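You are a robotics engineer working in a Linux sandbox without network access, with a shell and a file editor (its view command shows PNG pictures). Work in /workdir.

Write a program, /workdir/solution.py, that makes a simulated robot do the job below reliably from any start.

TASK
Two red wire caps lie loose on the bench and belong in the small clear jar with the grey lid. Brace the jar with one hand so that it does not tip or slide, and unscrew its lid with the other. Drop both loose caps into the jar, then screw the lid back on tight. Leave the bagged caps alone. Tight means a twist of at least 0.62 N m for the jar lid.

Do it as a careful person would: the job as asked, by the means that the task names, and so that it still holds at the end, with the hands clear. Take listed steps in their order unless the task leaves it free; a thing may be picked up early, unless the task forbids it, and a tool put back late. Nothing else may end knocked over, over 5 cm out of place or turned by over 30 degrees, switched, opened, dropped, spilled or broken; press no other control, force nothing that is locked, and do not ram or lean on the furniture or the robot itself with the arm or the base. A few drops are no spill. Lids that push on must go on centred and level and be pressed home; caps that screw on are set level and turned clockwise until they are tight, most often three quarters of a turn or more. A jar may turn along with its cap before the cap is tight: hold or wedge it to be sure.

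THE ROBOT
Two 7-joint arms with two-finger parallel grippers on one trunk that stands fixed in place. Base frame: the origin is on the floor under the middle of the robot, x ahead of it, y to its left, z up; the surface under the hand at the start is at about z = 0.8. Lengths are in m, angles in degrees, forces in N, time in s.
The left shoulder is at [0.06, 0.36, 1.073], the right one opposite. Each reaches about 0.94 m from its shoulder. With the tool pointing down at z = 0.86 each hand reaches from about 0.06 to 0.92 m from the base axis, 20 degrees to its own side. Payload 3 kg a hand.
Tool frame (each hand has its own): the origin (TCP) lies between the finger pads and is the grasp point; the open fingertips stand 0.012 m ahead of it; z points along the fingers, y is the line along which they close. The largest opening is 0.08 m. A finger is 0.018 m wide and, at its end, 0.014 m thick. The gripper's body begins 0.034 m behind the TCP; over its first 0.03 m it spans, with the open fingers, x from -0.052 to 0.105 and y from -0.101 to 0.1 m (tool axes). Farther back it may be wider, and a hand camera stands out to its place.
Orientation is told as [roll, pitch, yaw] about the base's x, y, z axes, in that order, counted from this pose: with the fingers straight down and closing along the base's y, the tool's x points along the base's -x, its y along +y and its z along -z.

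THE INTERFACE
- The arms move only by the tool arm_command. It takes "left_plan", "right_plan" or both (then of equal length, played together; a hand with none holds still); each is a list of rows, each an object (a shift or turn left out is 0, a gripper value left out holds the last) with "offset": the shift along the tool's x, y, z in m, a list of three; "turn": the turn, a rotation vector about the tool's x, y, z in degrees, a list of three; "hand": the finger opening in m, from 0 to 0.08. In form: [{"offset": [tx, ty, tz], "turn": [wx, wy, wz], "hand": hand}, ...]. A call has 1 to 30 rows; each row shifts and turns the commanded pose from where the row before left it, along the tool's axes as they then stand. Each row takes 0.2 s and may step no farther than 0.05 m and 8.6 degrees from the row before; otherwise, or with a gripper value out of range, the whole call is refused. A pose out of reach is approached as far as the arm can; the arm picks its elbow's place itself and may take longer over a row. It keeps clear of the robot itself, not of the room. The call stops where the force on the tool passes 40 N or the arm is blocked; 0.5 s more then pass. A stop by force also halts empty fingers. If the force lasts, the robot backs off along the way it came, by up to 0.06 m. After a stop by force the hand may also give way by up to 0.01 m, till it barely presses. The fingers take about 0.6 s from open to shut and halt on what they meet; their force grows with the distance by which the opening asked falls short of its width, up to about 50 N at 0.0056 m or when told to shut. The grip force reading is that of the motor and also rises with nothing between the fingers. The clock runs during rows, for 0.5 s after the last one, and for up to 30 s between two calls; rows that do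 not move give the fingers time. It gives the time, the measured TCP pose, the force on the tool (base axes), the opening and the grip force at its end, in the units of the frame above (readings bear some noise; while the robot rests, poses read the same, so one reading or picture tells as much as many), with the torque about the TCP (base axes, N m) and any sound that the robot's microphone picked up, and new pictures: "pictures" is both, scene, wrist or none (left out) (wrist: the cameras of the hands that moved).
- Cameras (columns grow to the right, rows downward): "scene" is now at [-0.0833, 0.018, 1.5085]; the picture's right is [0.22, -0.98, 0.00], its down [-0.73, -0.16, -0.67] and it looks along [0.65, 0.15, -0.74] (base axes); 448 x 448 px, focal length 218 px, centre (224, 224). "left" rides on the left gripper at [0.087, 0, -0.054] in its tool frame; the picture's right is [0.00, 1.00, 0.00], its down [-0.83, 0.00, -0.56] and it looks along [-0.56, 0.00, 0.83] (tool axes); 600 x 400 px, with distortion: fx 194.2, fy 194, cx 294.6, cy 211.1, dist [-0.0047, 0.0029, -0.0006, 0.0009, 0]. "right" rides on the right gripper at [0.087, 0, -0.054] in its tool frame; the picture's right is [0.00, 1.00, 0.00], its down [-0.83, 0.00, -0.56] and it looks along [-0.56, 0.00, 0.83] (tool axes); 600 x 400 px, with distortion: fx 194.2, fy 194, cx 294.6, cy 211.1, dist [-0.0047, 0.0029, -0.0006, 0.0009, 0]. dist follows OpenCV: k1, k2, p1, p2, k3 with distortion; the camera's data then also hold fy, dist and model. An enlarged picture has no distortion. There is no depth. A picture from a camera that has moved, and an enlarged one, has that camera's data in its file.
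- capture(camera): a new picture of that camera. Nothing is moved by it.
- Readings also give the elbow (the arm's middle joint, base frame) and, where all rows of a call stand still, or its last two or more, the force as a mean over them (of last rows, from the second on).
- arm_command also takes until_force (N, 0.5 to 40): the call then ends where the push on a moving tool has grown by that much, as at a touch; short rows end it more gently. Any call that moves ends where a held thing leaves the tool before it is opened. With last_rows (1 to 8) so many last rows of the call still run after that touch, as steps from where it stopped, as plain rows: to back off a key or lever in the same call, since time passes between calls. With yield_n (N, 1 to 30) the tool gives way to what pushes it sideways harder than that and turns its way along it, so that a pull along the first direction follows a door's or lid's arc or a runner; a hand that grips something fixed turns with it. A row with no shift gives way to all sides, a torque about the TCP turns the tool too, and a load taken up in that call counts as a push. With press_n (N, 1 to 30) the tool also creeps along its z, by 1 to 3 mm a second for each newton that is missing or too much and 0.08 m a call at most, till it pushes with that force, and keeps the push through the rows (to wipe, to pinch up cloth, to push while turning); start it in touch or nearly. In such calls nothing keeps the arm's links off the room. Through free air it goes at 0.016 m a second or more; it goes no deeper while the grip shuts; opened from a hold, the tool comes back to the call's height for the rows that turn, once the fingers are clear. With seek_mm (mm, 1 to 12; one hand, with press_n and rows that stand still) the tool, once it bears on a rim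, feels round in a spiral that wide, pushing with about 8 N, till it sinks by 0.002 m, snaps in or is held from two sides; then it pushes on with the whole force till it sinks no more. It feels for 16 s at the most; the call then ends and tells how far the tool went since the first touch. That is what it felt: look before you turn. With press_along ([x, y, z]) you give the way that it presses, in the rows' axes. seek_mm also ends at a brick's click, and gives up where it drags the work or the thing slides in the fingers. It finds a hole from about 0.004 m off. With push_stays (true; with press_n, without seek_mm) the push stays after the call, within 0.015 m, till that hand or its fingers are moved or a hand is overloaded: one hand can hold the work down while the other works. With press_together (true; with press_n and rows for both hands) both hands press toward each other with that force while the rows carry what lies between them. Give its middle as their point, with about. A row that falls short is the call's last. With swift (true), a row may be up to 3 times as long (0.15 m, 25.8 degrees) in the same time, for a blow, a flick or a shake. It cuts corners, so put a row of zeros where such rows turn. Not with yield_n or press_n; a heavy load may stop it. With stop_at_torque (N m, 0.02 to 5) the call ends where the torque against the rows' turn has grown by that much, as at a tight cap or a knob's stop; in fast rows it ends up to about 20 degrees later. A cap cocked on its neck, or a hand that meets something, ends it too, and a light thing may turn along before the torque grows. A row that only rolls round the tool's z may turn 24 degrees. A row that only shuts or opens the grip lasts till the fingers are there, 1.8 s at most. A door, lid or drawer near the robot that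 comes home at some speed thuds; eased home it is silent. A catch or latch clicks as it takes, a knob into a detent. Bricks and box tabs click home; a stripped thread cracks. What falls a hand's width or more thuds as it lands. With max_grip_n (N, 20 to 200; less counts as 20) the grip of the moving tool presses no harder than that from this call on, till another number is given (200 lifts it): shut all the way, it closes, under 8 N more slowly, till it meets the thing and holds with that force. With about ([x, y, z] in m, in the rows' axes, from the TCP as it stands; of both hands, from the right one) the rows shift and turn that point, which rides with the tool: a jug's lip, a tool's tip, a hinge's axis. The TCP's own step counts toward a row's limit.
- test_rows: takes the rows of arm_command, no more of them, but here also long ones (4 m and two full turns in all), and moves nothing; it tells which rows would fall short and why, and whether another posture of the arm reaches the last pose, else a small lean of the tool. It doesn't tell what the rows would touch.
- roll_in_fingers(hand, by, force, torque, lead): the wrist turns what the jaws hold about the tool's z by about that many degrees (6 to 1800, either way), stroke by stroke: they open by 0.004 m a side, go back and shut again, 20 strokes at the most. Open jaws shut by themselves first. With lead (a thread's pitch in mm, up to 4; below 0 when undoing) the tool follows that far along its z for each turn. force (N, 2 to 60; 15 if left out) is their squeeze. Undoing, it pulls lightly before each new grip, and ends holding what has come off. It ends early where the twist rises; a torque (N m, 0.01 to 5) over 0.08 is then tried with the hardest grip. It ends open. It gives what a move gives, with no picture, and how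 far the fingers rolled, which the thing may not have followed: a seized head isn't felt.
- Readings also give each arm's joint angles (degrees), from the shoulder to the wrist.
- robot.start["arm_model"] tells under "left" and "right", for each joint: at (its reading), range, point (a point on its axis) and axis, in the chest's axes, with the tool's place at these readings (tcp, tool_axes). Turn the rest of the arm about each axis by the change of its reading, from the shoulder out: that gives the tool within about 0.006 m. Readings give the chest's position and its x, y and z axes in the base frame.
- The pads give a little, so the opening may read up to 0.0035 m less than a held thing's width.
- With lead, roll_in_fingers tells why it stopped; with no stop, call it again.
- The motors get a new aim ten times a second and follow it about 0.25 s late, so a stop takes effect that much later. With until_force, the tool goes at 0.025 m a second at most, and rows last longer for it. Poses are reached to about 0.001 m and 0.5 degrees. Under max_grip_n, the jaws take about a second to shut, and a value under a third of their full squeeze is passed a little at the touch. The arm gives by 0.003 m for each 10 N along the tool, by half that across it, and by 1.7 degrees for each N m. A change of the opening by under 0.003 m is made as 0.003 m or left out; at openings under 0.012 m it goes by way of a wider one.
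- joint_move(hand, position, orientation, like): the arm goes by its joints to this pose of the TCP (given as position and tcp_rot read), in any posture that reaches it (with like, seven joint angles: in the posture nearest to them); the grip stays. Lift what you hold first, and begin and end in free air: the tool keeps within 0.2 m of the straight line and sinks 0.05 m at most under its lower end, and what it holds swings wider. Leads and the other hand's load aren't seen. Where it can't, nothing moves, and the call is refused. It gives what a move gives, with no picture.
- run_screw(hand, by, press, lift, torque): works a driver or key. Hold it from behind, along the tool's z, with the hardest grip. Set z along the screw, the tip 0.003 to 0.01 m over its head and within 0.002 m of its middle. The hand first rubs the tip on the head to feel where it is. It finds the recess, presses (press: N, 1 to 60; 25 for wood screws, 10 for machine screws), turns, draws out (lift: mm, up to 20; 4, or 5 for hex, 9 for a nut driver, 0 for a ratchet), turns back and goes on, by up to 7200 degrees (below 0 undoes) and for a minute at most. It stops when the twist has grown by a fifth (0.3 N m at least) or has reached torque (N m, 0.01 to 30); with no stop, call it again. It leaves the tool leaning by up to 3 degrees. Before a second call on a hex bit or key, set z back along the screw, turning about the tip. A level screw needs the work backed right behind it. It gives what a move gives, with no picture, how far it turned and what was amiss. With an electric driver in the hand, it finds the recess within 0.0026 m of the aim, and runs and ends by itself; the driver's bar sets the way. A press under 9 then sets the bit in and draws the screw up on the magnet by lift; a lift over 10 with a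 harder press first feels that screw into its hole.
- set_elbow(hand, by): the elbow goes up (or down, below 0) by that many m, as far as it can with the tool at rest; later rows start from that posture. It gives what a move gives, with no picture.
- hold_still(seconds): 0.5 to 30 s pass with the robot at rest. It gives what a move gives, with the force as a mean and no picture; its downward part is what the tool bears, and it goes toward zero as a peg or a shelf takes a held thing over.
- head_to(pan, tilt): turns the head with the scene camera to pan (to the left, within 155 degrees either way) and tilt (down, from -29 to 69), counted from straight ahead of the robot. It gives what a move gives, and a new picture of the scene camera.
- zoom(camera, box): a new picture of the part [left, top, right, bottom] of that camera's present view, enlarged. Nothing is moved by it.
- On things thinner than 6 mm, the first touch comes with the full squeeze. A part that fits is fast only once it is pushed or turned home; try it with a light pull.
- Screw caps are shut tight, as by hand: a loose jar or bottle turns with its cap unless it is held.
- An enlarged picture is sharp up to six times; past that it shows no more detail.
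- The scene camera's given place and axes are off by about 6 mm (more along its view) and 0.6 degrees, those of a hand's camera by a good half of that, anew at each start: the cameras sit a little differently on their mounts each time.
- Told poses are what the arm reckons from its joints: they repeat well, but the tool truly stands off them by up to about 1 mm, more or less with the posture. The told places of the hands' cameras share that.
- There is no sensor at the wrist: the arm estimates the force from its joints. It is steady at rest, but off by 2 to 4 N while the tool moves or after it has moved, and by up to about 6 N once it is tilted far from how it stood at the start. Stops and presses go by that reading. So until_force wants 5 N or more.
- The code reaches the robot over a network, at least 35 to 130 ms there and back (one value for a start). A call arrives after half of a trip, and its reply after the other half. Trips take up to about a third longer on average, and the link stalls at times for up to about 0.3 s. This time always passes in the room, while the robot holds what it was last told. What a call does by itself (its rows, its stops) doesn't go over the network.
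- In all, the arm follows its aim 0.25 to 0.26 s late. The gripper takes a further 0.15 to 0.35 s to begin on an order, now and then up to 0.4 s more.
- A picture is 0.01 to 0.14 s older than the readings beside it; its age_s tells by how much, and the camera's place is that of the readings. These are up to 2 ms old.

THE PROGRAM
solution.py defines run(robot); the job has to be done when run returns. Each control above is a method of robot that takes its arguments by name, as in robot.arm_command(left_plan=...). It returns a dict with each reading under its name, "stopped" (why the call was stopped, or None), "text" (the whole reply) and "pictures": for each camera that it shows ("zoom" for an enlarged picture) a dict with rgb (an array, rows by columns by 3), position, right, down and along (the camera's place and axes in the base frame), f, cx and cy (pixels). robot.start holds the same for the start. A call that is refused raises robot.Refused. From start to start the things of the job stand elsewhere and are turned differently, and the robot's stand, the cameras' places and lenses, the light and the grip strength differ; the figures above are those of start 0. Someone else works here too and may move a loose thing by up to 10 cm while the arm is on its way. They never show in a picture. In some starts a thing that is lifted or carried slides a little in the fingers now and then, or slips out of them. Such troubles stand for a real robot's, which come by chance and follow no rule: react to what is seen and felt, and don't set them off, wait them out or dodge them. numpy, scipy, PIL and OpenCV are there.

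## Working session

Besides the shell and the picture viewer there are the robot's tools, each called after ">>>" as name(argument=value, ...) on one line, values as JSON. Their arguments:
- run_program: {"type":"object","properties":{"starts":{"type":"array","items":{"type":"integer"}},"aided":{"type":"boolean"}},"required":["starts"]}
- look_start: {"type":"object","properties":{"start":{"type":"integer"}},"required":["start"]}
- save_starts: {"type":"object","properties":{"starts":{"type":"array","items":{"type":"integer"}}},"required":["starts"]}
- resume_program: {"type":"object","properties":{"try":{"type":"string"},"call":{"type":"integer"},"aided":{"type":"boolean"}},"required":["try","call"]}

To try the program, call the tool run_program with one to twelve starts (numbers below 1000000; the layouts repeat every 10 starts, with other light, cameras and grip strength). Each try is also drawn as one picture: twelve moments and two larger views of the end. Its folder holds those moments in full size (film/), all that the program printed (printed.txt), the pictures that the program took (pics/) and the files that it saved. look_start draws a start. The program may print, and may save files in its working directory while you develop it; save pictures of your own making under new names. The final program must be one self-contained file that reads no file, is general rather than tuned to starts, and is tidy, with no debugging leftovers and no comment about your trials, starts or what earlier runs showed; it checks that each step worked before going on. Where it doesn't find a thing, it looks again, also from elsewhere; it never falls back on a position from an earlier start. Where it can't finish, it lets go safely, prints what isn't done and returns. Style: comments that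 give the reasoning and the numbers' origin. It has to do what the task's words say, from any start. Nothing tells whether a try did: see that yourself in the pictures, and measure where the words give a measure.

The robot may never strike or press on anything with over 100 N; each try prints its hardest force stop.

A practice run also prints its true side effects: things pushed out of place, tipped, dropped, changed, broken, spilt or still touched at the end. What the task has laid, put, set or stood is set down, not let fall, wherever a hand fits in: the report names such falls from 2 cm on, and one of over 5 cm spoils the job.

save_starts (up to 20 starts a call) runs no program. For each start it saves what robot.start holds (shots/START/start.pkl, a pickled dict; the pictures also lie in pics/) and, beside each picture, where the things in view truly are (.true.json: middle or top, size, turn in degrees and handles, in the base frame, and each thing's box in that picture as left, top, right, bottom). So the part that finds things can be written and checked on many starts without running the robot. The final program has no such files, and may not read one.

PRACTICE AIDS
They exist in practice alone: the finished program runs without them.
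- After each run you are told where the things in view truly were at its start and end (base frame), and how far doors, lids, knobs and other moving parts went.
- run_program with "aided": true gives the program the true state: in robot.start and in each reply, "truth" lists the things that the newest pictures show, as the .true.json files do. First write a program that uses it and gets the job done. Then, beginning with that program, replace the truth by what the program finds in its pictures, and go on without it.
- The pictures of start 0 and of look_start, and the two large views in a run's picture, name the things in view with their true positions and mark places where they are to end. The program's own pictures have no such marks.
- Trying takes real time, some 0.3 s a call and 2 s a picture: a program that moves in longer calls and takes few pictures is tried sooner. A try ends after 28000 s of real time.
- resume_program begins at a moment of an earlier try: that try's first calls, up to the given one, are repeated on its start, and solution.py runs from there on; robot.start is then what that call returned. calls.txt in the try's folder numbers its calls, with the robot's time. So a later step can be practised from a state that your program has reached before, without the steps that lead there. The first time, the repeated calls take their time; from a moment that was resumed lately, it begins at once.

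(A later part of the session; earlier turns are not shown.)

```bash
cd /workdir && sed -n 1,360p src/d_job.py
```

```text
# ------------------------------------------------------------------ moving

class Body:
    """The robot's controls, in terms of poses."""

    def __init__(self, robot):
        self.robot = robot
        self.now = robot.start      # the newest readings
        self.arms = {hand: Arm(robot.start, hand) for hand in HANDS}
        self.mounts = {}            # how each camera sits on its hand
        self.trails = {}            # for each hand that is shut, the way it has come since

    def pose(self, hand):
        turn = Rotation.from_euler("xyz", self.now[hand + "_tcp_rot"], degrees=True)
        return np.array(self.now[hand + "_position"]), turn.as_matrix() @ FINGERS_DOWN

    def shifted(self, hand, shift):
        position, rotation = self.pose(hand)
        return position + shift, rotation

    def miss(self, hand, pose):
        """How far a hand is off a pose; a degree counts as 1.7 mm, as at the body's ends."""
        position, rotation = self.pose(hand)
        return max(np.linalg.norm(position - pose[0]), 0.1 * np.linalg.norm(turn_vector(rotation.T @ pose[1])))

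    def opening(self, hand):
        return self.now[hand + "_opening"]

    def holding(self, hand):
        return hand in self.trails and self.opening(hand) > CAP_R

    def check_grip(self, hand):
        if not self.holding(hand):
            raise Again(f"the {hand} hand has lost what it held")

    def look(self, hand):
        picture, pose = self.robot.capture(camera=hand)["pictures"][hand], self.pose(hand)
        return View(picture, pose, self.mounts.setdefault(hand, told_mount(picture, pose)))

    def play(self, hand, rows, **options):
        """Run rows, 30 to a call; returns why they were stopped, if they were."""
        for first in range(0, len(rows), 30):
            self.now = self.robot.arm_command(**{hand + "_plan": rows[first:first + 30]}, **options)
            if self.now["stopped"]:
                return self.now["stopped"]
        return None

    def glide(self, hand, *poses, pace=0.03, turn=8.0, **options):
        """Go through poses along straight lines, by `pace` and `turn` a row at most."""
        rows, last = [], self.pose(hand)
        for pose in poses:
            start, count = last, steps_between(last, pose, pace, turn)
            for index in range(count):
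                ahead = between(start, pose, (index + 1) / count)
                rows.append({"offset": (last[1].T @ (ahead[0] - last[0])).tolist(),
                             "turn": np.degrees(turn_vector(last[1].T @ ahead[1])).tolist()})
                last = ahead
        return self.play(hand, rows, **options)

    def move(self, hand, *poses, within=0.004, **options):
        """Glide through free air, and make sure of getting there."""
        stopped = self.glide(hand, *poses, **options)
        for _ in range(2):
            if not stopped and within < self.miss(hand, poses[-1]) < 0.02:
                stopped = self.glide(hand, poses[-1])
        if stopped or self.miss(hand, poses[-1]) > 0.004:
            raise Again(f"the {hand} hand did not get where it should ({stopped or 'out of reach'})")

    def creep(self, hand, pose):
        """Move close to things: slowly, exactly, and no further at a bump."""
        self.move(hand, pose, pace=0.005, within=0.0012, until_force=BUMP)

    def travel(self, hand, pose, joints=None):
        """Go by the joints from one pose at travelling height to another."""
        if self.miss(hand, pose) < 0.004:
            return
        joints = self.arms[hand].posture(pose) if joints is None else joints
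        with warnings.catch_warnings():
            warnings.simplefilter("ignore")     # any split of roll and yaw will do at gimbal lock
            angles = Rotation.from_matrix(pose[1] @ FINGERS_DOWN).as_euler("xyz", degrees=True)
        like = {} if joints is None else {"like": joints.tolist()}
        self.now = self.robot.joint_move(hand=hand, position=pose[0].tolist(), orientation=angles.tolist(), **like)
        if self.now["stopped"] or self.miss(hand, pose) > 0.01:
            raise Again(f"the {hand} arm did not get where it should ({self.now['stopped']})")

    def rest(self, hand):
        """Take an empty hand straight up, open it, and go to its first lookout."""
        position, rotation = self.pose(hand)
        if position[2] < TRAVEL_Z - 0.01:
            self.glide(hand, (position + 0.02 * UP, rotation), (at_height(position, TRAVEL_Z), rotation))
        if self.opening(hand) < OPEN - 0.003:
            self.trails.pop(hand, None)
            self.play(hand, [{"hand": OPEN}])
        self.travel(hand, lookout(hand, *LOOKOUTS[0]))

    def grip(self, hand, name, widths=(0.058, 0.076), force=200):
        """Shut the fingers on a thing, and tell by its width that they have it.

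        Jar and lid read 0.068 to 0.072, and the jar's neck about 7 mm less.
        """
        self.trails[hand] = []
        self.play(hand, [{"hand": 0.0}], max_grip_n=force)
        if not widths[0] < self.opening(hand) < widths[1]:
            raise Again(f"the {name} is not in the grip")

    def release(self, hand):
        """Open by 12 mm, which the jar's mouth has room for."""
        self.trails.pop(hand, None)
        self.play(hand, [{"hand": min(self.opening(hand) + 0.012, OPEN)}])

    def carry(self, hand, *poses, pace=0.02, **options):
        """Move with a thing in the hand, noting the way back."""
        for pose in poses:
            self.trails[hand].append(self.pose(hand))
            self.move(hand, pose, pace=pace, **options)
            self.check_grip(hand)

    def set_down(self, hand, pose):
        """Lower a held thing until it stands, at most 3 mm past the pose, and let go."""
        self.glide(hand, (pose[0] - 0.003 * UP, pose[1]), pace=0.002, until_force=TOUCH)
        self.check_grip(hand)
        self.release(hand)

    def back_out(self, hand):
        """Put what a hand still holds back where it came from, and go to rest."""
        if self.holding(hand):
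            trail = self.trails[hand]
            while len(trail) > 1 and self.holding(hand):
                self.glide(hand, trail.pop(), pace=0.005, until_force=BUMP)
            if trail and self.holding(hand):
                self.glide(hand, trail.pop(), pace=0.003, until_force=TOUCH)
            self.release(hand)
        self.rest(hand)

    def calibrate(self, hand):
        """Measure how the hand's camera sits; where the bench's grain does not tell, try elsewhere."""
        for x, y in ((0.58, 0.25), (0.62, 0.15), (0.56, 0.36)):
            self.travel(hand, lookout(hand, x, y, TRAVEL_Z, 0, 0))
            views = [self.look(hand)]
            for pose in ((x, y, TRAVEL_Z, -80, 0), (x, y, TRAVEL_Z, 80, 0), (x + 0.08, y, TRAVEL_Z - 0.04, 0, -25)):
                self.move(hand, lookout(hand, *pose), turn=8.5)
                views.append(self.look(hand))
            self.rest(hand)
            mount = fit_mount(views, self.mounts[hand])
            if mount is not None:
                self.mounts[hand] = mount
                return
        print(f"The {hand} camera's mount could not be measured; going by its told place.")


# ----------------------------------------------------------------- the job

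def seated(lid):
    """Whether a lid sits on the thread, at most 3.5 mm over its home.

    Lying on the rim it is 10 mm over it; hanging on the rim 6 mm, and 6 degrees off level.
    """
    return lid.middle[2] < LID_TOP + 0.0052 and lid.slant < 4


class Job(Body):
    """The steps of the job, and what is known of the things."""

    def __init__(self, robot):
        super().__init__(robot)
        self.views = []             # the newest views over the bench
        self.jar = None             # where the jar stands
        self.home = None            # where it stood, if it had to be moved
        self.lid = None             # where the lid lies; None while it is on the jar
        self.overturned = False     # a lid that has slipped may land on its back
        self.tight = True           # the jar comes shut
        self.hold = None            # the newest Hold
        self.braced = False
        self.grasp = None           # the bracing hand's pose on the jar
        self.bias = np.zeros(3)     # where its camera sees the jar, less where the lid hand finds it
        self.caps = []              # the loose caps in sight
        self.passed_over = []       # places with no cap on a closer look, or one out of reach
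        self.dropped = 0            # caps let go in the jar
        self.missing = 0            # caps that no lookout shows

    @property
    def jar_now(self):
        return SHUT_JAR if self.lid is None else OPEN_JAR

    def posts(self, but=None):
        """What stands on the bench, but for the thing at the given place."""
        posts = [Post(cap.place, CAP_H / 2, BENCH + CAP_H) for cap in self.caps]
        posts.append(Post(self.jar, JAR_R, LID_TOP))
        if self.lid is not None:
            posts.append(Post(self.lid, JAR_R, BENCH + LID_H))
        return [post for post in posts if but is None or apart(post.place, but) > 0.001]

    def free(self, spots, but):
        """Those spots in the middle of the bench that leave room for a finger beside a Round thing.

        The bare ones come first, and of these the ones with room for a whole hand.
        """
        gaps = [(room(spot[None], self.posts(but)), spot) for spot in spots
                if 0.48 < spot[0] < 0.80 and abs(spot[1]) < 0.42]
        ranks = [((not bare(self.views, spot), gap < 0.11), spot) for gap, spot in gaps if gap > 0.075]
        return [spot for _, spot in sorted(ranks, key=lambda rank: rank[0])]

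    def spots_near(self, place):
        """Free spots for the Round thing at this place, the nearest of each rank first."""
        spots = [spot for spot in grid(MIDDLE, 0, 0.24, 0.04).reshape(-1, 3) if apart(spot, place) > 0.05]
        return self.free(sorted(spots, key=lambda spot: apart(spot, place)), but=place)

    # -- looking

    def survey(self):
        """Find the jar, its lid and the loose caps, from more and more places while one is missing."""
        self.views, sought = [], LOOSE_CAPS - self.dropped
        for place in LOOKOUTS:
            for hand in HANDS:
                self.travel(hand, lookout(hand, *place))
                self.views.append(self.look(hand))
                self.rest(hand)
            jar = find_jar(self.views)
            if jar is not None:
                lid = None if self.lid is None else find_lid(self.views, jar)
                caps = [cap for cap in find_caps(self.views, jar)
                        if all(apart(cap.place, spot) > 0.015 for spot in self.passed_over)]
                if (lid is None) == (self.lid is None) and len(caps) >= sought - self.missing:
                    break
        if jar is None or (lid is None) != (self.lid is None):
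            raise Trouble(f"the {'jar' if jar is None else 'lid'} is nowhere to be seen")
        self.jar, self.lid, self.caps, self.missing = jar, lid, caps, max(sought - len(caps), 0)

    def locate(self, hand, thing, place):
        """The middle of a Round thing's outline, seen from close by."""
        view = self.look(hand)
        seen = find_round(view, thing, place)
        if seen is None or apart(seen, place) > 0.015:
            raise Again(f"the {thing.name} is not where it was")
        if thing is LYING_LID and hollow(view, seen) != self.overturned:
            self.overturned = not self.overturned
            raise Again("the lid lies the other way up")
        return seen

    def see_lid(self, top=None):
        """The Fit of the lid on the braced jar, or of one held with its top near that point."""
        view = self.look(self.hold.brace)
        view.position -= self.bias
        lid = find_lid_close(view, at_height(self.jar, LID_TOP) if top is None else top)
        if lid is None:
            raise Again("the lid is not where it should be")
        return lid

    # -- moving the jar or the lid about

    def pick_up(self, thing, place, reach):
        """Come down on a Round thing, looking on the way, and grip it; returns its exact place."""
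        hand, rotation, joints = reach
        self.travel(hand, (at_height(place, TRAVEL_Z), rotation), joints)
        for height in (0.08, 0.04):
            self.move(hand, (at_height(place, thing.grip + height), rotation))
            place = at_height(self.locate(hand, thing, place), 0)
        self.move(hand, (at_height(place, thing.grip + 0.025), rotation), within=0.001)
        self.creep(hand, (at_height(place, thing.grip), rotation))
        self.grip(hand, thing.name)
        return place

    def shift(self, thing, place, spots):
        """Set a Round thing down on the first of the spots that it can be carried to."""
        for spot in spots:
            reach = plan_shift(self.arms, thing, place, spot, self.posts(but=place))
            if reach is not None:
                place = self.pick_up(thing, place, reach)
                way = [(at_height(at, thing.grip + thing.lift), reach.rotation) for at in (place, spot)]
                self.carry(reach.hand, *way, pace=0.01)
                self.set_down(reach.hand, (at_height(spot, thing.grip), reach.rotation))
                self.rest(reach.hand)
                return
        raise Trouble(f"the {thing.name} cannot be brought where it is needed")

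    def move_jar(self, cap=None):
        """Bring the jar to the nearest spot that allows long strokes, and to which this cap can be carried."""
        if self.braced:
            raise Trouble("there is no room to lay the lid down")
        if self.home is None:
            self.home = self.jar
        self.shift(self.jar_now, self.jar,
                   (spot for spot in self.spots_near(self.jar)
                    if plan_hold(self.arms, spot, self.posts(but=self.jar), fars=[30.0])
                    and (cap is None or plan_cap(self.arms, cap, spot, [Post(spot, JAR_R, LID_TOP)]))))

    def make_way(self, cap):
        """For a cap that neither hand can fetch: move what is to blame, or else pass it over."""
        to_lid = apart(cap.place, self.lid)
        if to_lid < JAR_R or plan_cap(self.arms, cap, MIDDLE, []) is None:
            self.passed_over.append(cap.place)
        elif to_lid < 0.085:        # an open finger reaches 0.034 from the cap
            self.shift(LYING_LID, self.lid, (spot for spot, _ in self.lid_spots(self.hold)))
        else:
            self.move_jar(cap)

    def take_over(self):
        """With the right hand, take the lid that the left one holds out."""
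        gap = 0.06
        self.move("right", taking(gap))
        view, (position, rotation) = self.look("right"), self.pose("right")
        view.pose = (LYING_LID.grip + gap) * UP, FINGERS_DOWN       # as if the lid lay under it on the bench
        view.mount(self.mounts["right"])
        seen = find_round(view, LYING_LID, (0, 0))
        if seen is None:
            raise Again("the lid is not in the left hand")
        position = position + rotation @ FINGERS_DOWN @ (seen + LID_GRIP * UP - view.pose[0])
        self.move("right", (position - 0.025 * rotation[:, 2], rotation), within=0.001)
        self.creep("right", (position, rotation))
        self.grip("right", "lid")
        self.release("left")

    def turn_lid_over(self):
        """Pass the lid from one hand to the other, which lays it back with its other side up."""
        posts = self.posts(but=self.lid)
        reaches = plan_turnover(self.arms, self.lid, posts)
        if reaches is None:
            spots = self.spots_near(self.lid)
            self.shift(LYING_LID, self.lid, (spot for spot in spots if plan_turnover(self.arms, spot, posts)))
            return
        place = self.pick_up(LYING_LID, self.lid, reaches[0])
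        ways = {hand: [(at_height(place, z), rotation) for z in (LYING_LID.grip, TRAVEL_Z)]
                for hand, rotation, _ in reaches}
        self.carry("left", ways["left"][1])
        self.trails["left"] = ways["left"]
        self.travel("left", GIVING)
        self.travel("right", taking(0.14))
        try:
            self.take_over()
        except Again:
            self.release("right")
            raise
        finally:
            self.glide("right", taking(0.14))
        self.trails["right"], (down, up), self.overturned = ways["right"], ways["right"], False
        self.rest("left")
        self.travel("right", up, reaches[1].joints)
        self.move("right", (down[0] + 0.012 * UP, down[1]), pace=0.02)
        self.set_down("right", down)
        self.rest("right")

    # -- bracing

    def choose_hold(self):
        """The Hold used before while it still works, since the lid lies to suit it; else the best, or None."""
        posts = self.posts(but=self.jar)
        if self.braced or self.hold and rate_hold(self.arms, self.hold, self.jar, posts) is not None:
            return self.hold
        return plan_hold(self.arms, self.jar, posts)

    def brace(self, hold):
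        """Grip the jar from the side, looking at it all the way: the fingers pass it by only 4 mm."""
        if self.braced:
            return
        self.hold, hand = hold, hold.brace
        self.travel(hand, hold.brace_pose(self.jar, 0.13, TRAVEL_Z))
        self.move(hand, hold.brace_pose(self.jar, 0.10, LID_TOP + 0.06))        # still wholly over the jar
        rough = find_jar([self.look(hand)])         # from the side, the heap seems 1 cm nearer than it is
```

```bash
cd /workdir && sed -n 360,700p src/d_job.py
```

```text
        rough = find_jar([self.look(hand)])         # from the side, the heap seems 1 cm nearer than it is
        if rough is None or apart(rough + 0.01 * heading(hold.yaw), self.jar) > 0.02:
            raise Again("the jar is not where it was")
        for back, z in ((0.085, LID_TOP), (0.065, BRACE_Z), (0.04, BRACE_Z)):
            self.creep(hand, hold.brace_pose(self.jar, back, z))
            self.jar = at_height(self.locate(hand, self.jar_now, self.jar), 0)
        self.creep(hand, hold.brace_pose(self.jar))
        self.grip(hand, "jar")
        self.braced, self.grasp, self.bias = True, self.pose(hand), np.zeros(3)
        self.align()

    def align(self):
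        """Look at the braced jar with both hands, so that one hand's camera can guide the other.

        Their reckonings can differ by 5 mm. That far off the axis, an open
        finger would rub on the lid and turn it back between the strokes.
        """
        hold, thing = self.hold, self.jar_now
        beside = self.locate(hold.brace, thing, self.jar)
        self.travel(hold.turner, hold.aside(beside, TRAVEL_Z))
        self.move(hold.turner, hold.lid_pose(beside, LID_TOP + 0.07))
        above = find_round(self.look(hold.turner), thing, beside)
        self.move(hold.turner, hold.aside(beside, TRAVEL_Z))
        self.jar = at_height(beside if above is None or apart(above, beside) > 0.008 else above, 0)
        self.bias = beside - at_height(self.jar, thing.z)

    def unbrace(self):
        hand, self.braced = self.hold.brace, False
        self.release(hand)
        self.glide(hand, self.shifted(hand, -0.075 * heading(self.hold.yaw)), pace=0.015)
        self.rest(hand)

    # -- working the lid on the braced jar

    def reach_lid(self):
        hold = self.hold
        self.travel(hold.turner, hold.aside(self.jar, TRAVEL_Z))
        self.move(hold.turner, hold.aside(self.jar, HOVER_Z + 0.015), hold.lid_pose(self.jar, HOVER_Z + 0.01))

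    def leave_lid(self):
        hold = self.hold
        self.move(hold.turner, self.shifted(hold.turner, 0.025 * UP), hold.lid_pose(self.jar, HOVER_Z + 0.005),
                  hold.aside(self.jar, HOVER_Z + 0.015), pace=0.015)
        self.rest(hold.turner)

    def surround_lid(self, yaw):
        """Bring the open fingers round the lid, at this yaw; returns the lid's Fit."""
        hold = self.hold
        # After a stop by force, the bracing hand stays where the pull has drawn it.
        if self.miss(hold.brace, self.grasp) > 0.0015:
            self.glide(hold.brace, self.grasp, pace=0.003, until_force=BUMP)
        lid = self.see_lid()
        if seated(lid):
            self.jar = at_height(lid.middle, 0)     # the jar rolls a few mm in the grip under a hard twist
        z, grip_z = self.pose(hold.turner)[0][2], lid.middle[2] + LID_GRIP
        if z > grip_z + 0.005:
            self.move(hold.turner, hold.lid_pose(lid.middle, z, yaw), within=0.001)
            self.creep(hold.turner, hold.lid_pose(lid.middle, grip_z, yaw))
        else:
            self.move(hold.turner, hold.lid_pose(lid.middle, grip_z, yaw), within=0.0012)
        return lid

    def lift_lid(self, pull):
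        """Try to lift the gripped lid off, with this force at most; returns whether it came."""
        hand = self.hold.turner
        start = self.pose(hand)
        self.trails[hand].append(start)
        stuck = self.glide(hand, (at_height(start[0], HOVER_Z), start[1]), pace=0.003, until_force=pull)
        if self.opening(hand) < JAR_R:
            raise Again("the lid has slipped out of the fingers")
        if stuck:
            self.glide(hand, start, pace=0.003, until_force=2 * BUMP)
        return not stuck

    def unscrew(self):
        """Turn the lid loose stroke by stroke, following its rise, and lift it off."""
        hold, hand, (first, last) = self.hold, self.hold.turner, self.hold.swing
        self.tight = False
        for turned in np.arange(last - first, 3 * THREAD, last - first):
            lid = self.surround_lid(first)
            self.grip(hand, "lid")
            if not seated(lid) and self.lift_lid(BUMP):     # turning would throw off a lid that only lies there
                return
            end = hold.lid_pose(lid.middle, lid.middle[2] + LID_GRIP + PITCH * (last - first), last)
            stopped = self.glide(hand, end, turn=7)
            if stopped:
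                raise Again(f"the lid hand did not finish its stroke ({stopped})")
            # The first stroke loses up to 35 degrees to the give of arms and pads.
            if turned > THREAD + 35 and self.lift_lid(TOUCH + 1):
                return
            self.release(hand)
        raise Trouble("the lid does not come off")

    def aim_lid(self, height):
        """Centre and level the held lid by sight, this high over its seat on the neck."""
        hand = self.hold.turner
        position, rotation = self.pose(hand)
        lid = self.see_lid(position - LID_GRIP * UP)
        if lid.slant > 8:       # righting more would bring the hands too close
            raise Again("the lid has tipped in the fingers")
        # The picture errs by up to 2.5 degrees, and that much the lid settles by itself.
        level = Rotation.from_rotvec([*-lid.tilt, 0]).as_matrix() if lid.slant > 2.5 else np.eye(3)
        top = at_height(self.jar, LID_TOP + PITCH * THREAD + height)
        self.carry(hand, (top + level @ (position - lid.middle), level @ rotation), pace=0.005, within=0.0008)

    def set_lid_on(self):
        """Set the hovering lid on the neck, and let go only once it is down over it."""
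        hand, height = self.hold.turner, 0.012      # from there its skirt ends 4 mm over the rim

        def down():
            self.check_grip(hand)
            # On the rim it stops 7 mm short of its seat.
            return self.pose(hand)[0][2] < over[0][2] - height + 0.0035 and seated(self.see_lid())

        self.aim_lid(height + 0.004)
        for _ in range(3):
            self.aim_lid(height)
            over = self.pose(hand)
            self.glide(hand, self.shifted(hand, -(height + 0.003) * UP), pace=0.002, until_force=TOUCH)
            done = down()
            if not done:        # it has just 1 mm of play, no more than the aim errs by, so feel for the neck
                self.play(hand, [{}, {}], press_n=8, seek_mm=5, press_along=(-over[1][2]).tolist())
                done = down()
            if done:
                self.release(hand)
                self.lid = None
                return
            self.glide(hand, (at_height(self.pose(hand)[0], over[0][2]), over[1]), pace=0.003, until_force=BUMP)
        raise Again("the lid does not slip over the neck")

    def twist(self):
        """The clockwise twist on the lid: the mean of what the two arms feel."""
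        return (self.now[self.hold.turner + "_wrist_torque"][2] - self.now[self.hold.brace + "_wrist_torque"][2]) / 2

    def tighten(self):
        """Screw the lid on; returns whether it is then tight, all the way down and level.

        The twist reads true only at rest, so the lid is turned in steps. It
        rises by 0.055 N m a degree at the end, hence the small last steps.
        """
        hand, (first, last) = self.hold.turner, self.hold.swing
        most, strained = 0, 0
        for _ in np.arange(0, 2 * THREAD, last - first):
            if not seated(self.surround_lid(last)):
                return False
            idle, yaw, press = self.twist(), last, 0.001        # 1 mm down presses with about 3 N
            self.grip(hand, "lid")
            axis = self.pose(hand)[1].T @ UP
            while yaw > first + 2:
                step = min(yaw - first, 8 if most < 0.4 else 3)
                stopped = self.play(hand, [{"turn": (-step * axis).tolist(),
                                            "offset": (-(PITCH * step + press) * axis).tolist()}])
                if stopped:
                    raise Again(f"the lid hand did not finish its stroke ({stopped})")
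                yaw, twist, press = yaw - step, self.twist() - idle, 0
                # Over 0.8 for long without rising further, it is tight and the jar turns along.
                most, strained = max(most, twist), strained + (step if twist > 0.8 else 0)
                if twist >= TIGHT or strained > 20:
                    self.release(hand)
                    lid = self.see_lid()    # its height reads to 1 mm; a cocked lid jams near the thread's start
                    return seated(lid) and lid.middle[2] < LID_TOP + 0.6 * PITCH * THREAD
            self.release(hand)
        return False

    # -- the three steps of the job

    def lid_spots(self, hold):
        """Spots for the lid, each with its Reach; first those beyond the jar from the bracing hand."""
        spots = [self.jar + distance * heading(hold.yaw + off)
                 for off in (0, 25, -25, 50, -50, 75, -75, 100, -100) for distance in (0.16, 0.20, 0.24)]
        for spot in self.free(spots, but=self.lid):
            reach = plan_lid(self.arms, hold, self.jar, spot, self.posts(but=self.lid))
            if reach is not None:
                yield spot, reach

    def open_jar(self):
        hold = self.choose_hold()
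        spot, reach = next(self.lid_spots(hold), (None, None)) if hold else (None, None)
        if spot is None:
            self.move_jar()
            return
        self.brace(hold)
        self.reach_lid()
        self.unscrew()
        self.carry(hold.turner, hold.aside(self.jar, HOVER_Z),
                   *((at_height(spot, z), reach.rotation) for z in (HOVER_Z, LYING_LID.grip + 0.012)))
        self.set_down(hold.turner, (at_height(spot, LYING_LID.grip), reach.rotation))
        self.lid = spot
        self.rest(hold.turner)
        self.unbrace()

    def grip_cap(self, cap):
        """Grip a cap across its length; returns the hand and its rotation for the drop, or None."""
        posts = self.posts(but=cap.place)
        for last_try in (False, False, True):
            plan = plan_cap(self.arms, cap, self.jar, posts)
            if plan is None:
                return None
            (hand, rotation, joints), drop = plan
            self.travel(hand, (at_height(cap.place, TRAVEL_Z), rotation), joints)
            self.play(hand, [{"hand": CAP_OPENING}])
            for height in (0.12, 0.06):
                self.move(hand, (at_height(cap.place, BENCH + height), rotation))
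                near = [seen for seen in find_caps([self.look(hand)], self.jar) if apart(seen.place, cap.place) < 0.02]
                if not near:
                    self.passed_over.append(cap.place)
                    raise Again("the cap is not where it was")
                cap = near[0]
            if last_try or cap.axis is None or askew(cap.axis, bearing((0, 0), rotation[:, 0])) < 25:
                break
            self.rest(hand)
        self.creep(hand, cap_pose(cap.place, rotation))
        self.grip(hand, "cap", (CAP_R, CAP_H + 0.004), force=20)        # the lightest grip there is
        return hand, drop

    def fetch_cap(self):
        cap = min(self.caps, key=lambda cap: apart(cap.place, self.jar))
        gripped = self.grip_cap(cap)
        if gripped is None:
            self.make_way(cap)
            return
        hand, drop = gripped
        # Up to 0.25 from the jar it is carried just over the other things, so that a slip is no fall.
        low = self.shifted(hand, 0.035 * UP)
        share = 1 - 0.25 / apart(low[0], self.jar)
        way = [low, between(low, (at_height(self.jar, low[0][2]), drop), share)] if share > 0.1 else [low]
        self.carry(hand, *way, (at_height(way[-1][0], RIM + 0.04), way[-1][1]))
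        for _ in range(3):
            self.carry(hand, (at_height(self.jar, MOUTH_Z), drop))
            view = self.look(hand)
            mouth = find_round(view, OPEN_JAR, self.jar)
            if mouth is not None:
                break
            rough = find_jar([view, self.look(OTHER[hand])])
            self.jar = self.jar if rough is None else rough
        else:
            raise Again("the jar's mouth is not to be seen")
        self.jar = at_height(mouth, 0)
        self.carry(hand, (at_height(mouth, RIM + 0.02), drop), within=0.0015)
        if self.opening(hand) < 2.5 * CAP_R:        # round a cap held by its ends the fingers would not fit in
            self.carry(hand, (at_height(mouth, RIM - 0.002), drop), pace=0.004, until_force=BUMP)
        self.release(hand)
        self.dropped, self.passed_over = self.dropped + 1, []
        self.rest(hand)

    def close_jar(self):
        hold = self.choose_hold()
        if hold is None:
            self.move_jar()
            return
        if self.lid is None:
            self.brace(hold)
            self.reach_lid()
        else:
            reach = plan_lid(self.arms, hold, self.jar, self.lid, self.posts(but=self.lid))
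            if reach is None:
                self.shift(LYING_LID, self.lid, (spot for spot, _ in self.lid_spots(hold)))
                return
            self.brace(hold)
            self.lid = self.pick_up(LYING_LID, self.lid, reach)
            self.carry(hold.turner, (at_height(self.lid, HOVER_Z), reach.rotation), hold.aside(self.jar, HOVER_Z),
                       hold.lid_pose(self.jar, HOVER_Z, hold.swing[1]))
            self.set_lid_on()
        self.tight = self.tighten()
        self.leave_lid()
        if self.tight:
            self.unbrace()
        else:
            print("The lid is not on straight; taking it off to start over.")
            self.open_jar()

    # -- going through them

    def next_step(self):
        """Look at how things stand, and return the step that is due, or None."""
        if not self.braced:
            self.survey()
        if self.caps:
            return self.open_jar if self.lid is None else self.fetch_cap
        if not self.tight:
            return self.turn_lid_over if self.overturned else self.close_jar
        if self.home is not None and apart(self.jar, self.home) > 0.015:
            return lambda: self.shift(SHUT_JAR, self.jar, [self.home])
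        return None

    def recover(self):
        """Free the hands after a setback. The jar stays braced if the lid is on it, which may be loose."""
        self.now = self.robot.hold_still(seconds=1.5)       # a fallen thing comes to rest, empty fingers shut
        for hand in HANDS:
            if not (self.braced and hand == self.hold.brace):
                self.back_out(hand)
        if self.braced:
            try:
                self.see_lid()
                self.lid = None
            except Again:
                self.lid = self.jar     # off the jar; the next survey tells where
            if self.lid is not None or not self.holding(self.hold.brace):
                self.unbrace()

    def work(self):
        for hand in HANDS:
            self.rest(hand)
        for hand in HANDS:
            self.calibrate(hand)
        setback = False
        for _ in range(24):     # with no setback it takes 5 rounds, or 7 if the jar has to be moved
            try:
                if setback:
                    self.recover()
                step = self.next_step()
                if step is None:
                    return
                step()
                setback = False
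            except (Again, self.robot.Refused) as why:
                print(f"Looking again, since {why}.")
                setback = True
        raise Trouble("there were too many setbacks")

    def undone(self):
        items = ((self.dropped < LOOSE_CAPS or self.caps, "not both loose caps are known to be in the jar"),
                 (not self.tight, "the lid is not screwed on tight"),
                 (self.home is not None and apart(self.jar, self.home) > 0.015, "the jar is not back in its place"))
        return [text for due, text in items if due]


def run(robot):
    job = Job(robot)
    try:
        job.work()
    except Exception as why:        # whatever the cause, nothing is left in the hands
        print(f"Giving up, since {why}.")
        try:
            job.recover()
            if job.braced:
                job.unbrace()
        except (Again, robot.Refused) as why:
            print(f"The hands could not be cleared, since {why}.")
    undone = job.undone()
    print("Not done: " + "; ".join(undone) + "." if undone else "Both caps are in the jar, and its lid is tight.")
```

```bash
cd /workdir && cat src/b_view.py src/b2_find.py; cat dev/hook.py dev/flip.py dev/lg.sh
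```

```text
# ------------------------------------------------------------------ seeing

class View:
    """A hand camera's picture, with the camera's place.

    That place is reckoned from the hand's pose and the camera's mount on it: a
    shift and a rotation vector in the tool's axes.
    """

    def __init__(self, picture, pose, mount):
        self.rgb = np.asarray(picture["rgb"], np.float32)
        self.pose = pose
        # The told centre counts from the picture's corner, OpenCV's from the first pixel's middle.
        self.lens = np.array([[picture["f"], 0, picture["cx"] - 0.5],
                              [0, picture.get("fy", picture["f"]), picture["cy"] - 0.5], [0, 0, 1]], float)
        self.dist = np.array(picture.get("dist", np.zeros(5)), float)
        self.mount(mount)

    def mount(self, mount):
        self.position = self.pose[0] + self.pose[1] @ mount[:3]
        self.axes = self.pose[1] @ Rotation.from_rotvec(mount[3:]).as_matrix()

    def pixels(self, points):
        """Where points appear; those behind the camera fall far outside."""
        local = (np.asarray(points) - self.position) @ self.axes
        x, y = (np.clip(local[..., k] / np.maximum(local[..., 2], 1e-6), -2.5, 2.5) for k in (0, 1))
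        k1, k2, p1, p2, k3 = self.dist
        rr = x * x + y * y
        scale = 1 + rr * (k1 + rr * (k2 + rr * k3))
        u = x * scale + 2 * p1 * x * y + p2 * (rr + 2 * x * x)
        v = y * scale + 2 * p2 * x * y + p1 * (rr + 2 * y * y)
        return np.stack([u * self.lens[0, 0] + self.lens[0, 2], v * self.lens[1, 1] + self.lens[1, 2]], -1)

    def points(self, pixels, z):
        """The points at height z that appear at these pixels."""
        flat = cv2.undistortPoints(np.array(pixels, float).reshape(-1, 1, 2), self.lens, self.dist)[:, 0]
        rays = np.column_stack([flat, np.ones(len(flat))]) @ self.axes.T
        return self.position + rays * ((z - self.position[2]) / np.minimum(rays[:, 2], -1e-3))[:, None]

    def sample(self, image, points):
        """An image of this view, read at a two-dimensional array of points."""
        return cv2.remap(image, self.pixels(points).astype(np.float32), None, cv2.INTER_LINEAR,
                         borderMode=cv2.BORDER_CONSTANT)


def told_mount(picture, pose):
    axes = np.column_stack([picture["right"], picture["down"], picture["along"]])
    return np.r_[(picture["position"] - pose[0]) @ pose[1], turn_vector(pose[1].T @ axes)]


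def grid(centre, z, reach, cell):
    """Level points round a centre; rows run along x and columns along y."""
    span = np.arange(-round(reach / cell), round(reach / cell) + 1) * cell
    x, y = np.meshgrid(centre[0] + span, centre[1] + span, indexing="ij")
    return np.stack([x, y, np.full_like(x, z)], -1)


def peak(scores):
    """The highest score and its (row, column), refined by parabolas; None at the border."""
    row, column = np.unravel_index(scores.argmax(), scores.shape)
    if not (0 < row < scores.shape[0] - 1 and 0 < column < scores.shape[1] - 1):
        return None
    sides = scores[row - 1:row + 2, column], scores[row, column - 1:column + 2]
    return scores[row, column], np.array([row, column]) + [(a - c) / (2 * (a - 2 * b + c) - 1e-12) for a, b, c in sides]


def grain_matches(views):
    """Spots of the bench's grain seen twice: (view, view, pixels in one, pixels in the other)."""
    cell, half, search = 0.001, 20, 14       # the told places differ by up to about 12 mm
    points = grid(views[0].pose[0], BENCH, 0.22, cell)
    grains, clear = [], []
    for view in views:
        flat = np.log(view.sample(view.rgb.mean(axis=2), points) + 10)
        grains.append(cv2.GaussianBlur(flat, (0, 0), 1.0) - cv2.GaussianBlur(flat, (0, 0), 6.0))
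        usable = np.zeros(view.rgb.shape[:2], np.uint8)
        usable[3:int(view.lens[1, 2] + 0.2 * view.lens[1, 1]), 3:-3] = 1     # above the fingers
        clear.append(cv2.erode(view.sample(usable, points), np.ones((2 * half + search,) * 2, np.uint8)))
    matches, span = [], range(half + search, len(points) - half - search, half)
    for one, other in combinations(range(len(views)), 2):
        spots = []
        for row, column in product(span, span):
            if clear[one][row, column] and clear[other][row, column]:
                patch, around = (grains[index][row - size:row + size + 1, column - size:column + size + 1]
                                 for index, size in ((one, half), (other, half + search)))
                best = peak(cv2.matchTemplate(around, patch, cv2.TM_CCOEFF_NORMED))
                if best is not None and best[0] > 0.6:
                    spots.append([points[row, column], points[row, column] + np.r_[best[1] - search, 0] * cell])
        if spots:
            spots = np.array(spots)
            matches.append((views[one], views[other], views[one].pixels(spots[:, 0]), views[other].pixels(spots[:, 1])))
    return matches


def stripe_ends(views):
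    """The ends of the open fingers' white stripes: their true places and their pixels in the first view."""
    cell, inside, reach, pose = 0.0003, 8, 55, views[0].pose
    # The darkest of the pictures keeps the fingers and loses what glares behind them.
    darkest = np.log(np.min([view.rgb.min(axis=2) for view in views], axis=0) + 10)
    pattern = np.zeros((41, 41), np.float32)
    pattern[:21, 20 - inside:21 + inside] = 1       # 5 mm wide, and ending in the pattern's middle
    pattern = cv2.GaussianBlur(pattern, (0, 0), 2)
    z, y = np.mgrid[-reach:reach + 1, -reach:reach + 1] * cell
    ends = []
    for side in (1, -1):
        end = STRIPE_END * (1, side, 1)
        near = (end + np.stack([0 * y, y, z], -1)) @ pose[1].T + pose[0]
        best = peak(cv2.matchTemplate(views[0].sample(darkest, near), pattern, cv2.TM_CCOEFF_NORMED))
        if best is not None and best[0] > 0.7:
            seen = end + np.r_[0, best[1][::-1] + 20 - reach] * cell
            ends.append((pose[1] @ end + pose[0], views[0].pixels(pose[1] @ seen + pose[0])))
    return ends


def fit_mount(views, told):
    """A camera's true mount, from views of the bench from several sides; None if unsure.

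    The bench's grain tells how the camera is turned, the fingertips where it sits.
    """
    spread = np.r_[[0.005] * 3, [np.radians(0.4)] * 3]     # about how far off the told mount is
    mount = told

    def gaps(mount):
        for view in views:
            view.mount(mount)
        return np.vstack([one.points(here, BENCH) - other.points(there, BENCH) for one, other, here, there in matches])

    def misfit(mount):
        # Cauchy's loss for the grain, since things stand on the bench. The
        # fingertips weigh more: all grain in a view shares the arm's error.
        grain = gaps(mount)[:, :2].ravel() / 0.0005
        tips = [(views[0].pixels(place) - pixel) / 0.05 for place, pixel in ends]
        return np.r_[np.sign(grain) * np.sqrt(np.log1p(grain ** 2)), np.ravel(tips), (mount - told) / spread]

    for _ in range(2):      # the second round matches pictures that already nearly agree
        matches, ends = grain_matches(views), stripe_ends(views)
        if not matches or len(ends) < 2:
            return None
        mount = least_squares(misfit, mount, x_scale=spread).x
    return mount if np.sum(np.linalg.norm(gaps(mount), axis=1) < 0.0015) > 60 else None


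class Fit(namedtuple("Fit", "score middle tilt")):
    """Where an outline was found; the tilt is the x and y of a rotation vector."""

    @property
    def slant(self):
        return np.degrees(np.linalg.norm(self.tilt))


SURE = 0.5      # a true outline scores 0.55 to 0.95, even between the fingers; chance stays under 0.48


def outline(view, shape, middle, tilt=(0.0, 0.0)):
    """The pixels of a shape's circles and their normals, for one place or an array of places."""
    angles = np.radians(np.arange(0, 360, 5))
    circles = np.array([np.column_stack([radius * np.cos(angles), radius * np.sin(angles), height + 0 * angles])
                        for radius, height in shape]) @ Rotation.from_rotvec([*tilt, 0]).as_matrix().T
    pixels = view.pixels(np.asarray(middle)[..., None, None, :] + circles)
    along = np.roll(pixels, 1, axis=-2) - np.roll(pixels, -1, axis=-2)
    normals = along[..., ::-1] * (1, -1) / (np.linalg.norm(along, axis=-1, keepdims=True) + 1e-9)
    flat = pixels.shape[:-3] + (-1, 2)
    return pixels.reshape(flat), normals.reshape(flat)


class Edges:
    """The colour edges in a view, for fitting circles to them."""

    def __init__(self, view, blur=1.0):
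        self.view = view
        dy, dx = np.gradient(cv2.GaussianBlur(np.log(view.rgb + 20), (0, 0), blur), axis=(0, 1))
        self.products = np.dstack([(a * b).sum(axis=2) for a, b in ((dx, dx), (dx, dy), (dy, dy))])
        self.floor = 8 * np.percentile(self.products[..., 0] + self.products[..., 2], 20)    # above the noise

    def slopes(self, pixels, normals):
        """The squared slopes of the colours across an outline and along it."""
        rows = pixels.reshape(-1, pixels.shape[-2], 2).astype(np.float32)
        products = cv2.remap(self.products, rows, None, cv2.INTER_LINEAR)
        xx, xy, yy = products.reshape(-1, 3).T.reshape(3, *pixels.shape[:-1])
        across = xx * normals[..., 0] ** 2 + 2 * xy * normals[..., 0] * normals[..., 1] + yy * normals[..., 1] ** 2
        return across, xx + yy - across

    def score(self, shape, middle, tilt=(0.0, 0.0)):
        """1 for a clean edge all round, 0 for none."""
        across, along = self.slopes(*outline(self.view, shape, middle, tilt))
        return ((across - along) / (across + along + self.floor)).mean(axis=-1)

    def search(self, shape, places, tilt=(0.0, 0.0)):
        """The place with the best score."""
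        places = places.reshape(-1, 3)
        parts = np.array_split(places, len(places) // 2000 + 1)
        return places[np.concatenate([self.score(shape, part, tilt) for part in parts]).argmax()]

    def plain(self, fit):
        """Whether a lid's outline is filled by a plain top.

        Under 8 % of a lid shows edges, and over 23 % of the jar's open mouth.
        """
        inside = [(radius, 0) for radius in (0.008, 0.014, 0.020, 0.025, 0.029)]
        across, along = self.slopes(*outline(self.view, inside, fit.middle, fit.tilt))
        # In a very clean picture, the shading of glare would stand out from the noise.
        return np.mean(across + along > 3 * max(self.floor, 1.8e-4)) < 0.16

    def refine(self, shape, middle, tilt=(0.0, 0.0), free=2):
        """Draw an outline onto the sharpest edges near it; `free` counts from x, y, z and the two tilts."""
        state, steps = np.r_[middle, tilt], np.arange(-2.5, 2.6, 0.25)

        def misfit(values):
            moved = np.r_[values, state[free:]]
            return ((outline(self.view, shape, moved[:3], moved[3:])[0] - edges) * normals).sum(axis=1)

        for _ in range(free + 1):
            pixels, normals = outline(self.view, shape, state[:3], state[3:])
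            strength = self.slopes(pixels + steps[:, None, None] * normals, normals)[0]
            weight = np.maximum(strength - 0.6 * strength.max(axis=0), 0) + 1e-12
            edges = pixels + (steps @ weight / weight.sum(axis=0))[:, None] * normals
            state[:free] = least_squares(misfit, state[:free], x_scale=[1e-3, 1e-3, 1e-3, 0.03, 0.03][:free],
                                         loss="cauchy", f_scale=0.4).x
        return Fit(float(self.score(shape, state[:3], state[3:])), state[:3], state[3:])


def box(centre, reach, cell, lifts):
    """Grids round a centre, lifted by each of these amounts."""
    return np.array([grid(centre, centre[2] + lift, reach, cell) for lift in lifts])


def find_round(view, thing, guess):
    """The middle of a Round thing's outline within 2 cm of a guess, or None; good to 1 or 2 mm from 0.2 m."""
    edges, middle = Edges(view), at_height(guess, thing.z)
    cell = 1.5 * np.linalg.norm(middle - view.position) / view.lens[0, 0]       # one and a half pixels
    # The height is left free, as the camera's own is off by up to 3 mm.
    fit = edges.refine(thing.shape, edges.search(thing.shape, box(middle, 0.02, cell, (-0.002, 0, 0.002))), free=3)
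    return fit.middle if fit.score > SURE and abs(fit.middle[2] - thing.z) < 0.008 else None


def find_lid(views, jar):
    """The lid's place anywhere on the bench, to about 3 mm, or None."""
    places = grid((np.mean(WORK_X), np.mean(WORK_Y)), LYING_LID.z, np.ptp(WORK_Y) / 2, 0.003)
    places = places[in_work(places) & (np.linalg.norm((places - jar)[..., :2], axis=-1) > 1.8 * JAR_R)]
    best = max((edges.refine(LID, edges.search(LID, places)) for edges in map(Edges, views)), key=lambda fit: fit.score)
    # On the dark bench the lid scores over 0.85, and a roll of tape up to 0.63.
    return at_height(best.middle, 0) if best.score > 0.7 else None


def hollow(view, middle):
    """Whether a lying lid shows its inside, which is a third darker by the wall; a top is even within a tenth."""
    circles = middle + np.multiply.outer((0.008, 0.029), [heading(angle) for angle in range(0, 360, 10)])
    inner, outer = np.median(view.sample(view.rgb.mean(axis=2), circles), axis=1)
    return outer < 0.8 * inner


def find_lid_close(view, guess):
    """The Fit of a lid near the camera, or None.

    It is sought where it should be, then tipped every way, then as far off as
    it can lie on the jar.
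    """
    sharp, soft = Edges(view), Edges(view, 2.0)
    level, any_tilt = [np.zeros(2)], np.radians(list(product(range(-24, 25, 6), repeat=2)))
    best = Fit(0, None, None)
    for edges, reach, cell, tilts in ((sharp, 0.005, 0.001, level), (soft, 0.018, 0.002, any_tilt),
                                      (soft, JAR_R, 0.002, level)):
        places = box(guess, reach, cell, np.arange(-0.004, min(reach, 0.014), cell))
        starts = [(edges.search(LID, places, tilt), tilt) for tilt in tilts]
        for middle, tilt in sorted(starts, key=lambda start: -edges.score(LID, *start))[:6]:
            rough = edges.refine(LID, middle, tilt, free=5)
            tipped = sharp.refine(LID, rough.middle, rough.tilt, free=5)
            # A free tilt gains up to 0.11 even on a level lid, by following other edges.
            for fit in (sharp.refine(LID, middle, free=3), tipped._replace(score=tipped.score - 0.12)):
                if fit.score > best.score and fit.slant < 30 and apart(fit.middle, middle) < 0.01 and sharp.plain(fit):
                    best = fit
        if best.score > SURE - 0.05:
            break
    return best if best.score > SURE - 0.15 else None       # round a plain top, a fainter edge will do


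def in_work(places):
    x, y = places[..., 0], places[..., 1]
    return (WORK_X[0] < x) & (x < WORK_X[1]) & (WORK_Y[0] < y) & (y < WORK_Y[1])


def red_patches(view, z):
    """The red things on the bench, taken to be at height z: their pixels and the area that they show."""
    smooth = np.log(cv2.GaussianBlur(view.rgb, (0, 0), 0.7) + 8)
    red = smooth[..., 0] - smooth[..., 1]
    red -= np.median(red)       # takes out the camera's cast; caps then read 0.6 to 1, the bench under 0.3
    count, labels = cv2.connectedComponents((red > 0.38).astype(np.uint8))
    for label in range(1, count):
        pixels = np.argwhere(labels == label)[:, ::-1]
        place = view.points(pixels.mean(axis=0), z)[0]
        if in_work(place) and red[labels == label].max() > 0.5:
            depth = (place - view.position) @ view.axes[:, 2]
            yield pixels, len(pixels) * depth ** 3 / view.lens[0, 0] ** 2 / np.linalg.norm(place - view.position)


def find_jar(views):
    """The jar's place to about 5 mm, or None. The heap of caps in it shows 25 to 33 square cm."""
    z = BENCH + 0.017
    heaps = [(area, view.points(pixels.mean(axis=0), z)[0]) for view in views for pixels, area in red_patches(view, z)]
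    area, place = max(heaps, key=lambda heap: heap[0], default=(0, None))
    return at_height(place, 0) if area > 0.0018 else None


Cap = namedtuple("Cap", "place axis")    # axis: a lying cap's heading; None if it stands, or seems to


def find_caps(views, jar):
    """The loose caps, each as the nearest camera sees it.

    A cap shows 1.3 to 3 square cm and the red snips of sleeve under 0.8.
    """
    found, z = [], BENCH + CAP_H / 2
    for view in views:
        for pixels, area in red_patches(view, z):
            sight = [view.points(pixels.mean(axis=0), height)[0] for height in np.linspace(BENCH, RIM, 8)]
            if not 1.0e-4 < area < 6e-4 or min(apart(point, jar) for point in sight) < JAR_R:
                continue
            # Laid onto the bench, a standing cap's picture points away from the camera.
            points = view.points(pixels, z)[:, :2]
            place = at_height(points.mean(axis=0), 0)
            sizes, ways = np.linalg.eigh(np.cov(points.T))
            axis = bearing((0, 0), ways[:, 1])
            cap = Cap(place, None)
            if sizes[1] > 2 * sizes[0] and askew(axis, bearing(view.position, place)) > 20:
                cap = Cap(at_height(view.points(pixels, BENCH + CAP_R).mean(axis=0), 0), axis)
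            found.append((np.linalg.norm(view.position - at_height(place, z)), view, cap))
    kept = []
    for _, view, cap in sorted(found, key=lambda item: item[0]):
        # From afar a lying cap is misplaced by up to 15 mm, so two views may differ by twice that.
        if all(apart(cap.place, other.place) > (0.012 if view is source else 0.03) for source, other in kept):
            kept.append((view, cap))
    return [cap for _, cap in kept]


def bare(views, spot):
    """Whether some view shows nothing but bench within 5 cm of a spot."""
    points = grid(spot, BENCH, 0.05, 0.0025)
    for view in views:
        colours = np.log(view.sample(view.rgb, points) + 10)
        # The grain stays within a factor of about 1.4, glare included; rails and things do not.
        if np.mean(np.abs(colours - np.median(colours, axis=(0, 1))).max(axis=2) > 0.4) < 0.01 and colours.min() > 2.5:
            return True
    return False


# ======================= dev hook (record only) =======================
import pickle,sys,io,contextlib,traceback,time as _time
np.set_printoptions(precision=4,suppress=True,linewidth=200)
REC=[]; LAST={}; JOB=[]; LOG=io.StringIO()
def log(*a): print(f"[{JOB[0].now['time_s'] if JOB else 0:6.1f}]",*a,file=LOG)
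def _mm(a): return np.round(np.asarray(a)*1000,1)
def _look(self,hand):
    if not JOB: JOB.append(self)
    r=self.robot.capture(camera=hand)
    T=[t for t in r.get('truth',[]) if t['name'] in('plastic jar','jar lid','wire cap')]
    tag=sys._getframe(1).f_code.co_name+'<'+sys._getframe(2).f_code.co_name
    picture,pose=r['pictures'][hand],self.pose(hand)
    m=self.mounts.setdefault(hand,told_mount(picture,pose))
    REC.append(dict(tag=tag,hand=hand,pic=picture,truth=T,time=self.now['time_s'],open=self.lid is not None,mount=m,read={k:v for k,v in self.now.items() if k.startswith(('left_','right_'))}))
    LAST.clear()
    for t in T: LAST.setdefault(t['name'],[]).append(t)
    return View(picture,pose,m)
Body.look=_look
def _err(name,p,dz=None):
    if p is None or name not in LAST: return ''
    t=min(LAST[name],key=lambda t:apart(t['centre'],p)); e=np.array(p)-t['centre']
    return f"err {_mm(e[:2]) if dz is None else _mm(e-[0,0,dz])} true yaw {t['yaw']} tilt {t['tilt']}"
BEST=[0]
_refine=Edges.refine
def refine_(self,*a,**k):
    f=_refine(self,*a,**k); BEST.append(f.score); return f
Edges.refine=refine_
def wrap(name,show):
    f=globals()[name]
    def g(*a,**k):
        BEST[:]=[0]; t=_time.process_time(); r=f(*a,**k); log(f"#{len(REC)-1}",name,show(r,*a),f"{_time.process_time()-t:.1f}s"); return r
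    globals()[name]=g
wrap('find_round',lambda r,v,th,g:f"{sys._getframe(3).f_code.co_name} {th.name} {r if r is None else (r[:2],_mm(r[2]-th.z))} sc {max(BEST):.2f} "+_err('jar lid' if th.shape==LID else 'plastic jar',r))
wrap('find_lid',lambda r,*a:f"{r if r is None else r[:2]} sc {np.round(BEST[1:],2)} "+_err('jar lid',r))
wrap('find_jar',lambda r,*a:f"{r if r is None else r[:2]} "+_err('plastic jar',r))
wrap('find_caps',lambda r,*a:str([(c.place[:2].round(3).tolist(),None if c.axis is None else round(c.axis),_err('wire cap',c.place)) for c in r]))
wrap('find_lid_close',lambda r,*a:f"None {max(BEST):.2f}" if r is None else f"{r.middle[:2]} h {_mm(r.middle[2]-LID_TOP)} sl {r.slant:.1f} sc {r.score:.2f} n {len(BEST)//2} "+_err('jar lid',r.middle,.00675)+(f" jar {LAST['plastic jar'][0]['centre'][:2]} {LAST['plastic jar'][0]['yaw']}" if 'plastic jar' in LAST else ''))
wrap('fit_mount',lambda r,v,t:None if r is None else f"{_mm((r-t)[:3])} {np.degrees((r-t)[3:]).round(2)}")
wrap('plan_hold',lambda r,a,j,*x:f"{j[:2]} {r}")
def _rs(r):
    return r and f"{r.hand} z {r.rotation[:,2].round(2)} yaw {bearing((0,0),-r.rotation[:,0]):.0f}"
wrap('plan_cap',lambda r,*a:r and _rs(r[0]))
wrap('plan_lid',lambda r,a,h,j,p,*x:f"{p[:2]} {_rs(r)}")
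wrap('plan_shift',lambda r,a,t,s,e,*x:f"{s[:2]}->{e[:2]} {_rs(r)}")
_play=Body.play
def play_(self,hand,rows,**o):
    r=_play(self,hand,rows,**o); c=sys._getframe(1).f_code.co_name; c2=sys._getframe(2).f_code.co_name
    if r or c in('grip','set_lid_on') or c2 in('unscrew','set_down','set_lid_on','lift_lid'): log('  ',c,c2,hand,(r or '')[:90],self.pose(hand)[0],self.opening(hand),'F',self.now[hand+'_force'],f"tw {self.twist():.2f}" if self.braced else '',self.now.get('sound') or '')
    if c=='tighten': LOG.write(f" {self.twist()-sys._getframe(1).f_locals['idle']:.2f}")
    return r
Body.play=play_
for _n in ('open_jar','fetch_cap','close_jar','move_jar','shift','recover','brace','align','unbrace','survey','turn_lid_over','take_over'):
    def _w(n=_n,f=getattr(Job,_n)):
        def g(self,*a,**k):
            log('==',n)
            try: return f(self,*a,**k)
            except Exception as e:
                log('!!',n,repr(e)[:200],*([] if isinstance(e,(Again,Trouble)) else [traceback.format_exc()])); raise
        setattr(Job,n,g)
    _w()
_run=run
def run(robot):
    try: _run(robot)
    finally:
        open('log.txt','w').write(LOG.getvalue()); pickle.dump(REC,open('rec.pkl','wb'))
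        if JOB: print('t',JOB[0].now['time_s'],'cpu',round(_time.process_time()))
wrap('hollow',lambda r,v,m:f"{r} "+str((lambda s:round(float(s[1]/s[0]),2))(np.median(v.sample(v.rgb.mean(axis=2),m+np.multiply.outer((0.008,0.029),[heading(a) for a in range(0,360,10)])),axis=1))))

# ======================= injection: overturn the lid before closing =======================
_close=Job.close_jar; DONE=[]
def close(self):
    global hollow
    if DONE: return _close(self)
    real=hollow; hollow=lambda v,m: True; self.overturned=True
    try: self.turn_lid_over()
    finally:
        hollow=real
        if not self.overturned: DONE.append(1)
        self.overturned=False
Job.close_jar=close
#!/bin/sh
sed -E 's/^ [-0-9. \/]+\[/[/; s/stopped in row/row/; s/the force on the tool changed by as much as was asked; the c[a-z]*/TOUCH/; s/; the commanded[a-z ]*//; s/ [0-9.]+s$//; s/true yaw/ty/g' runs/$1/log.txt | cut -c1-${2:-200}
```

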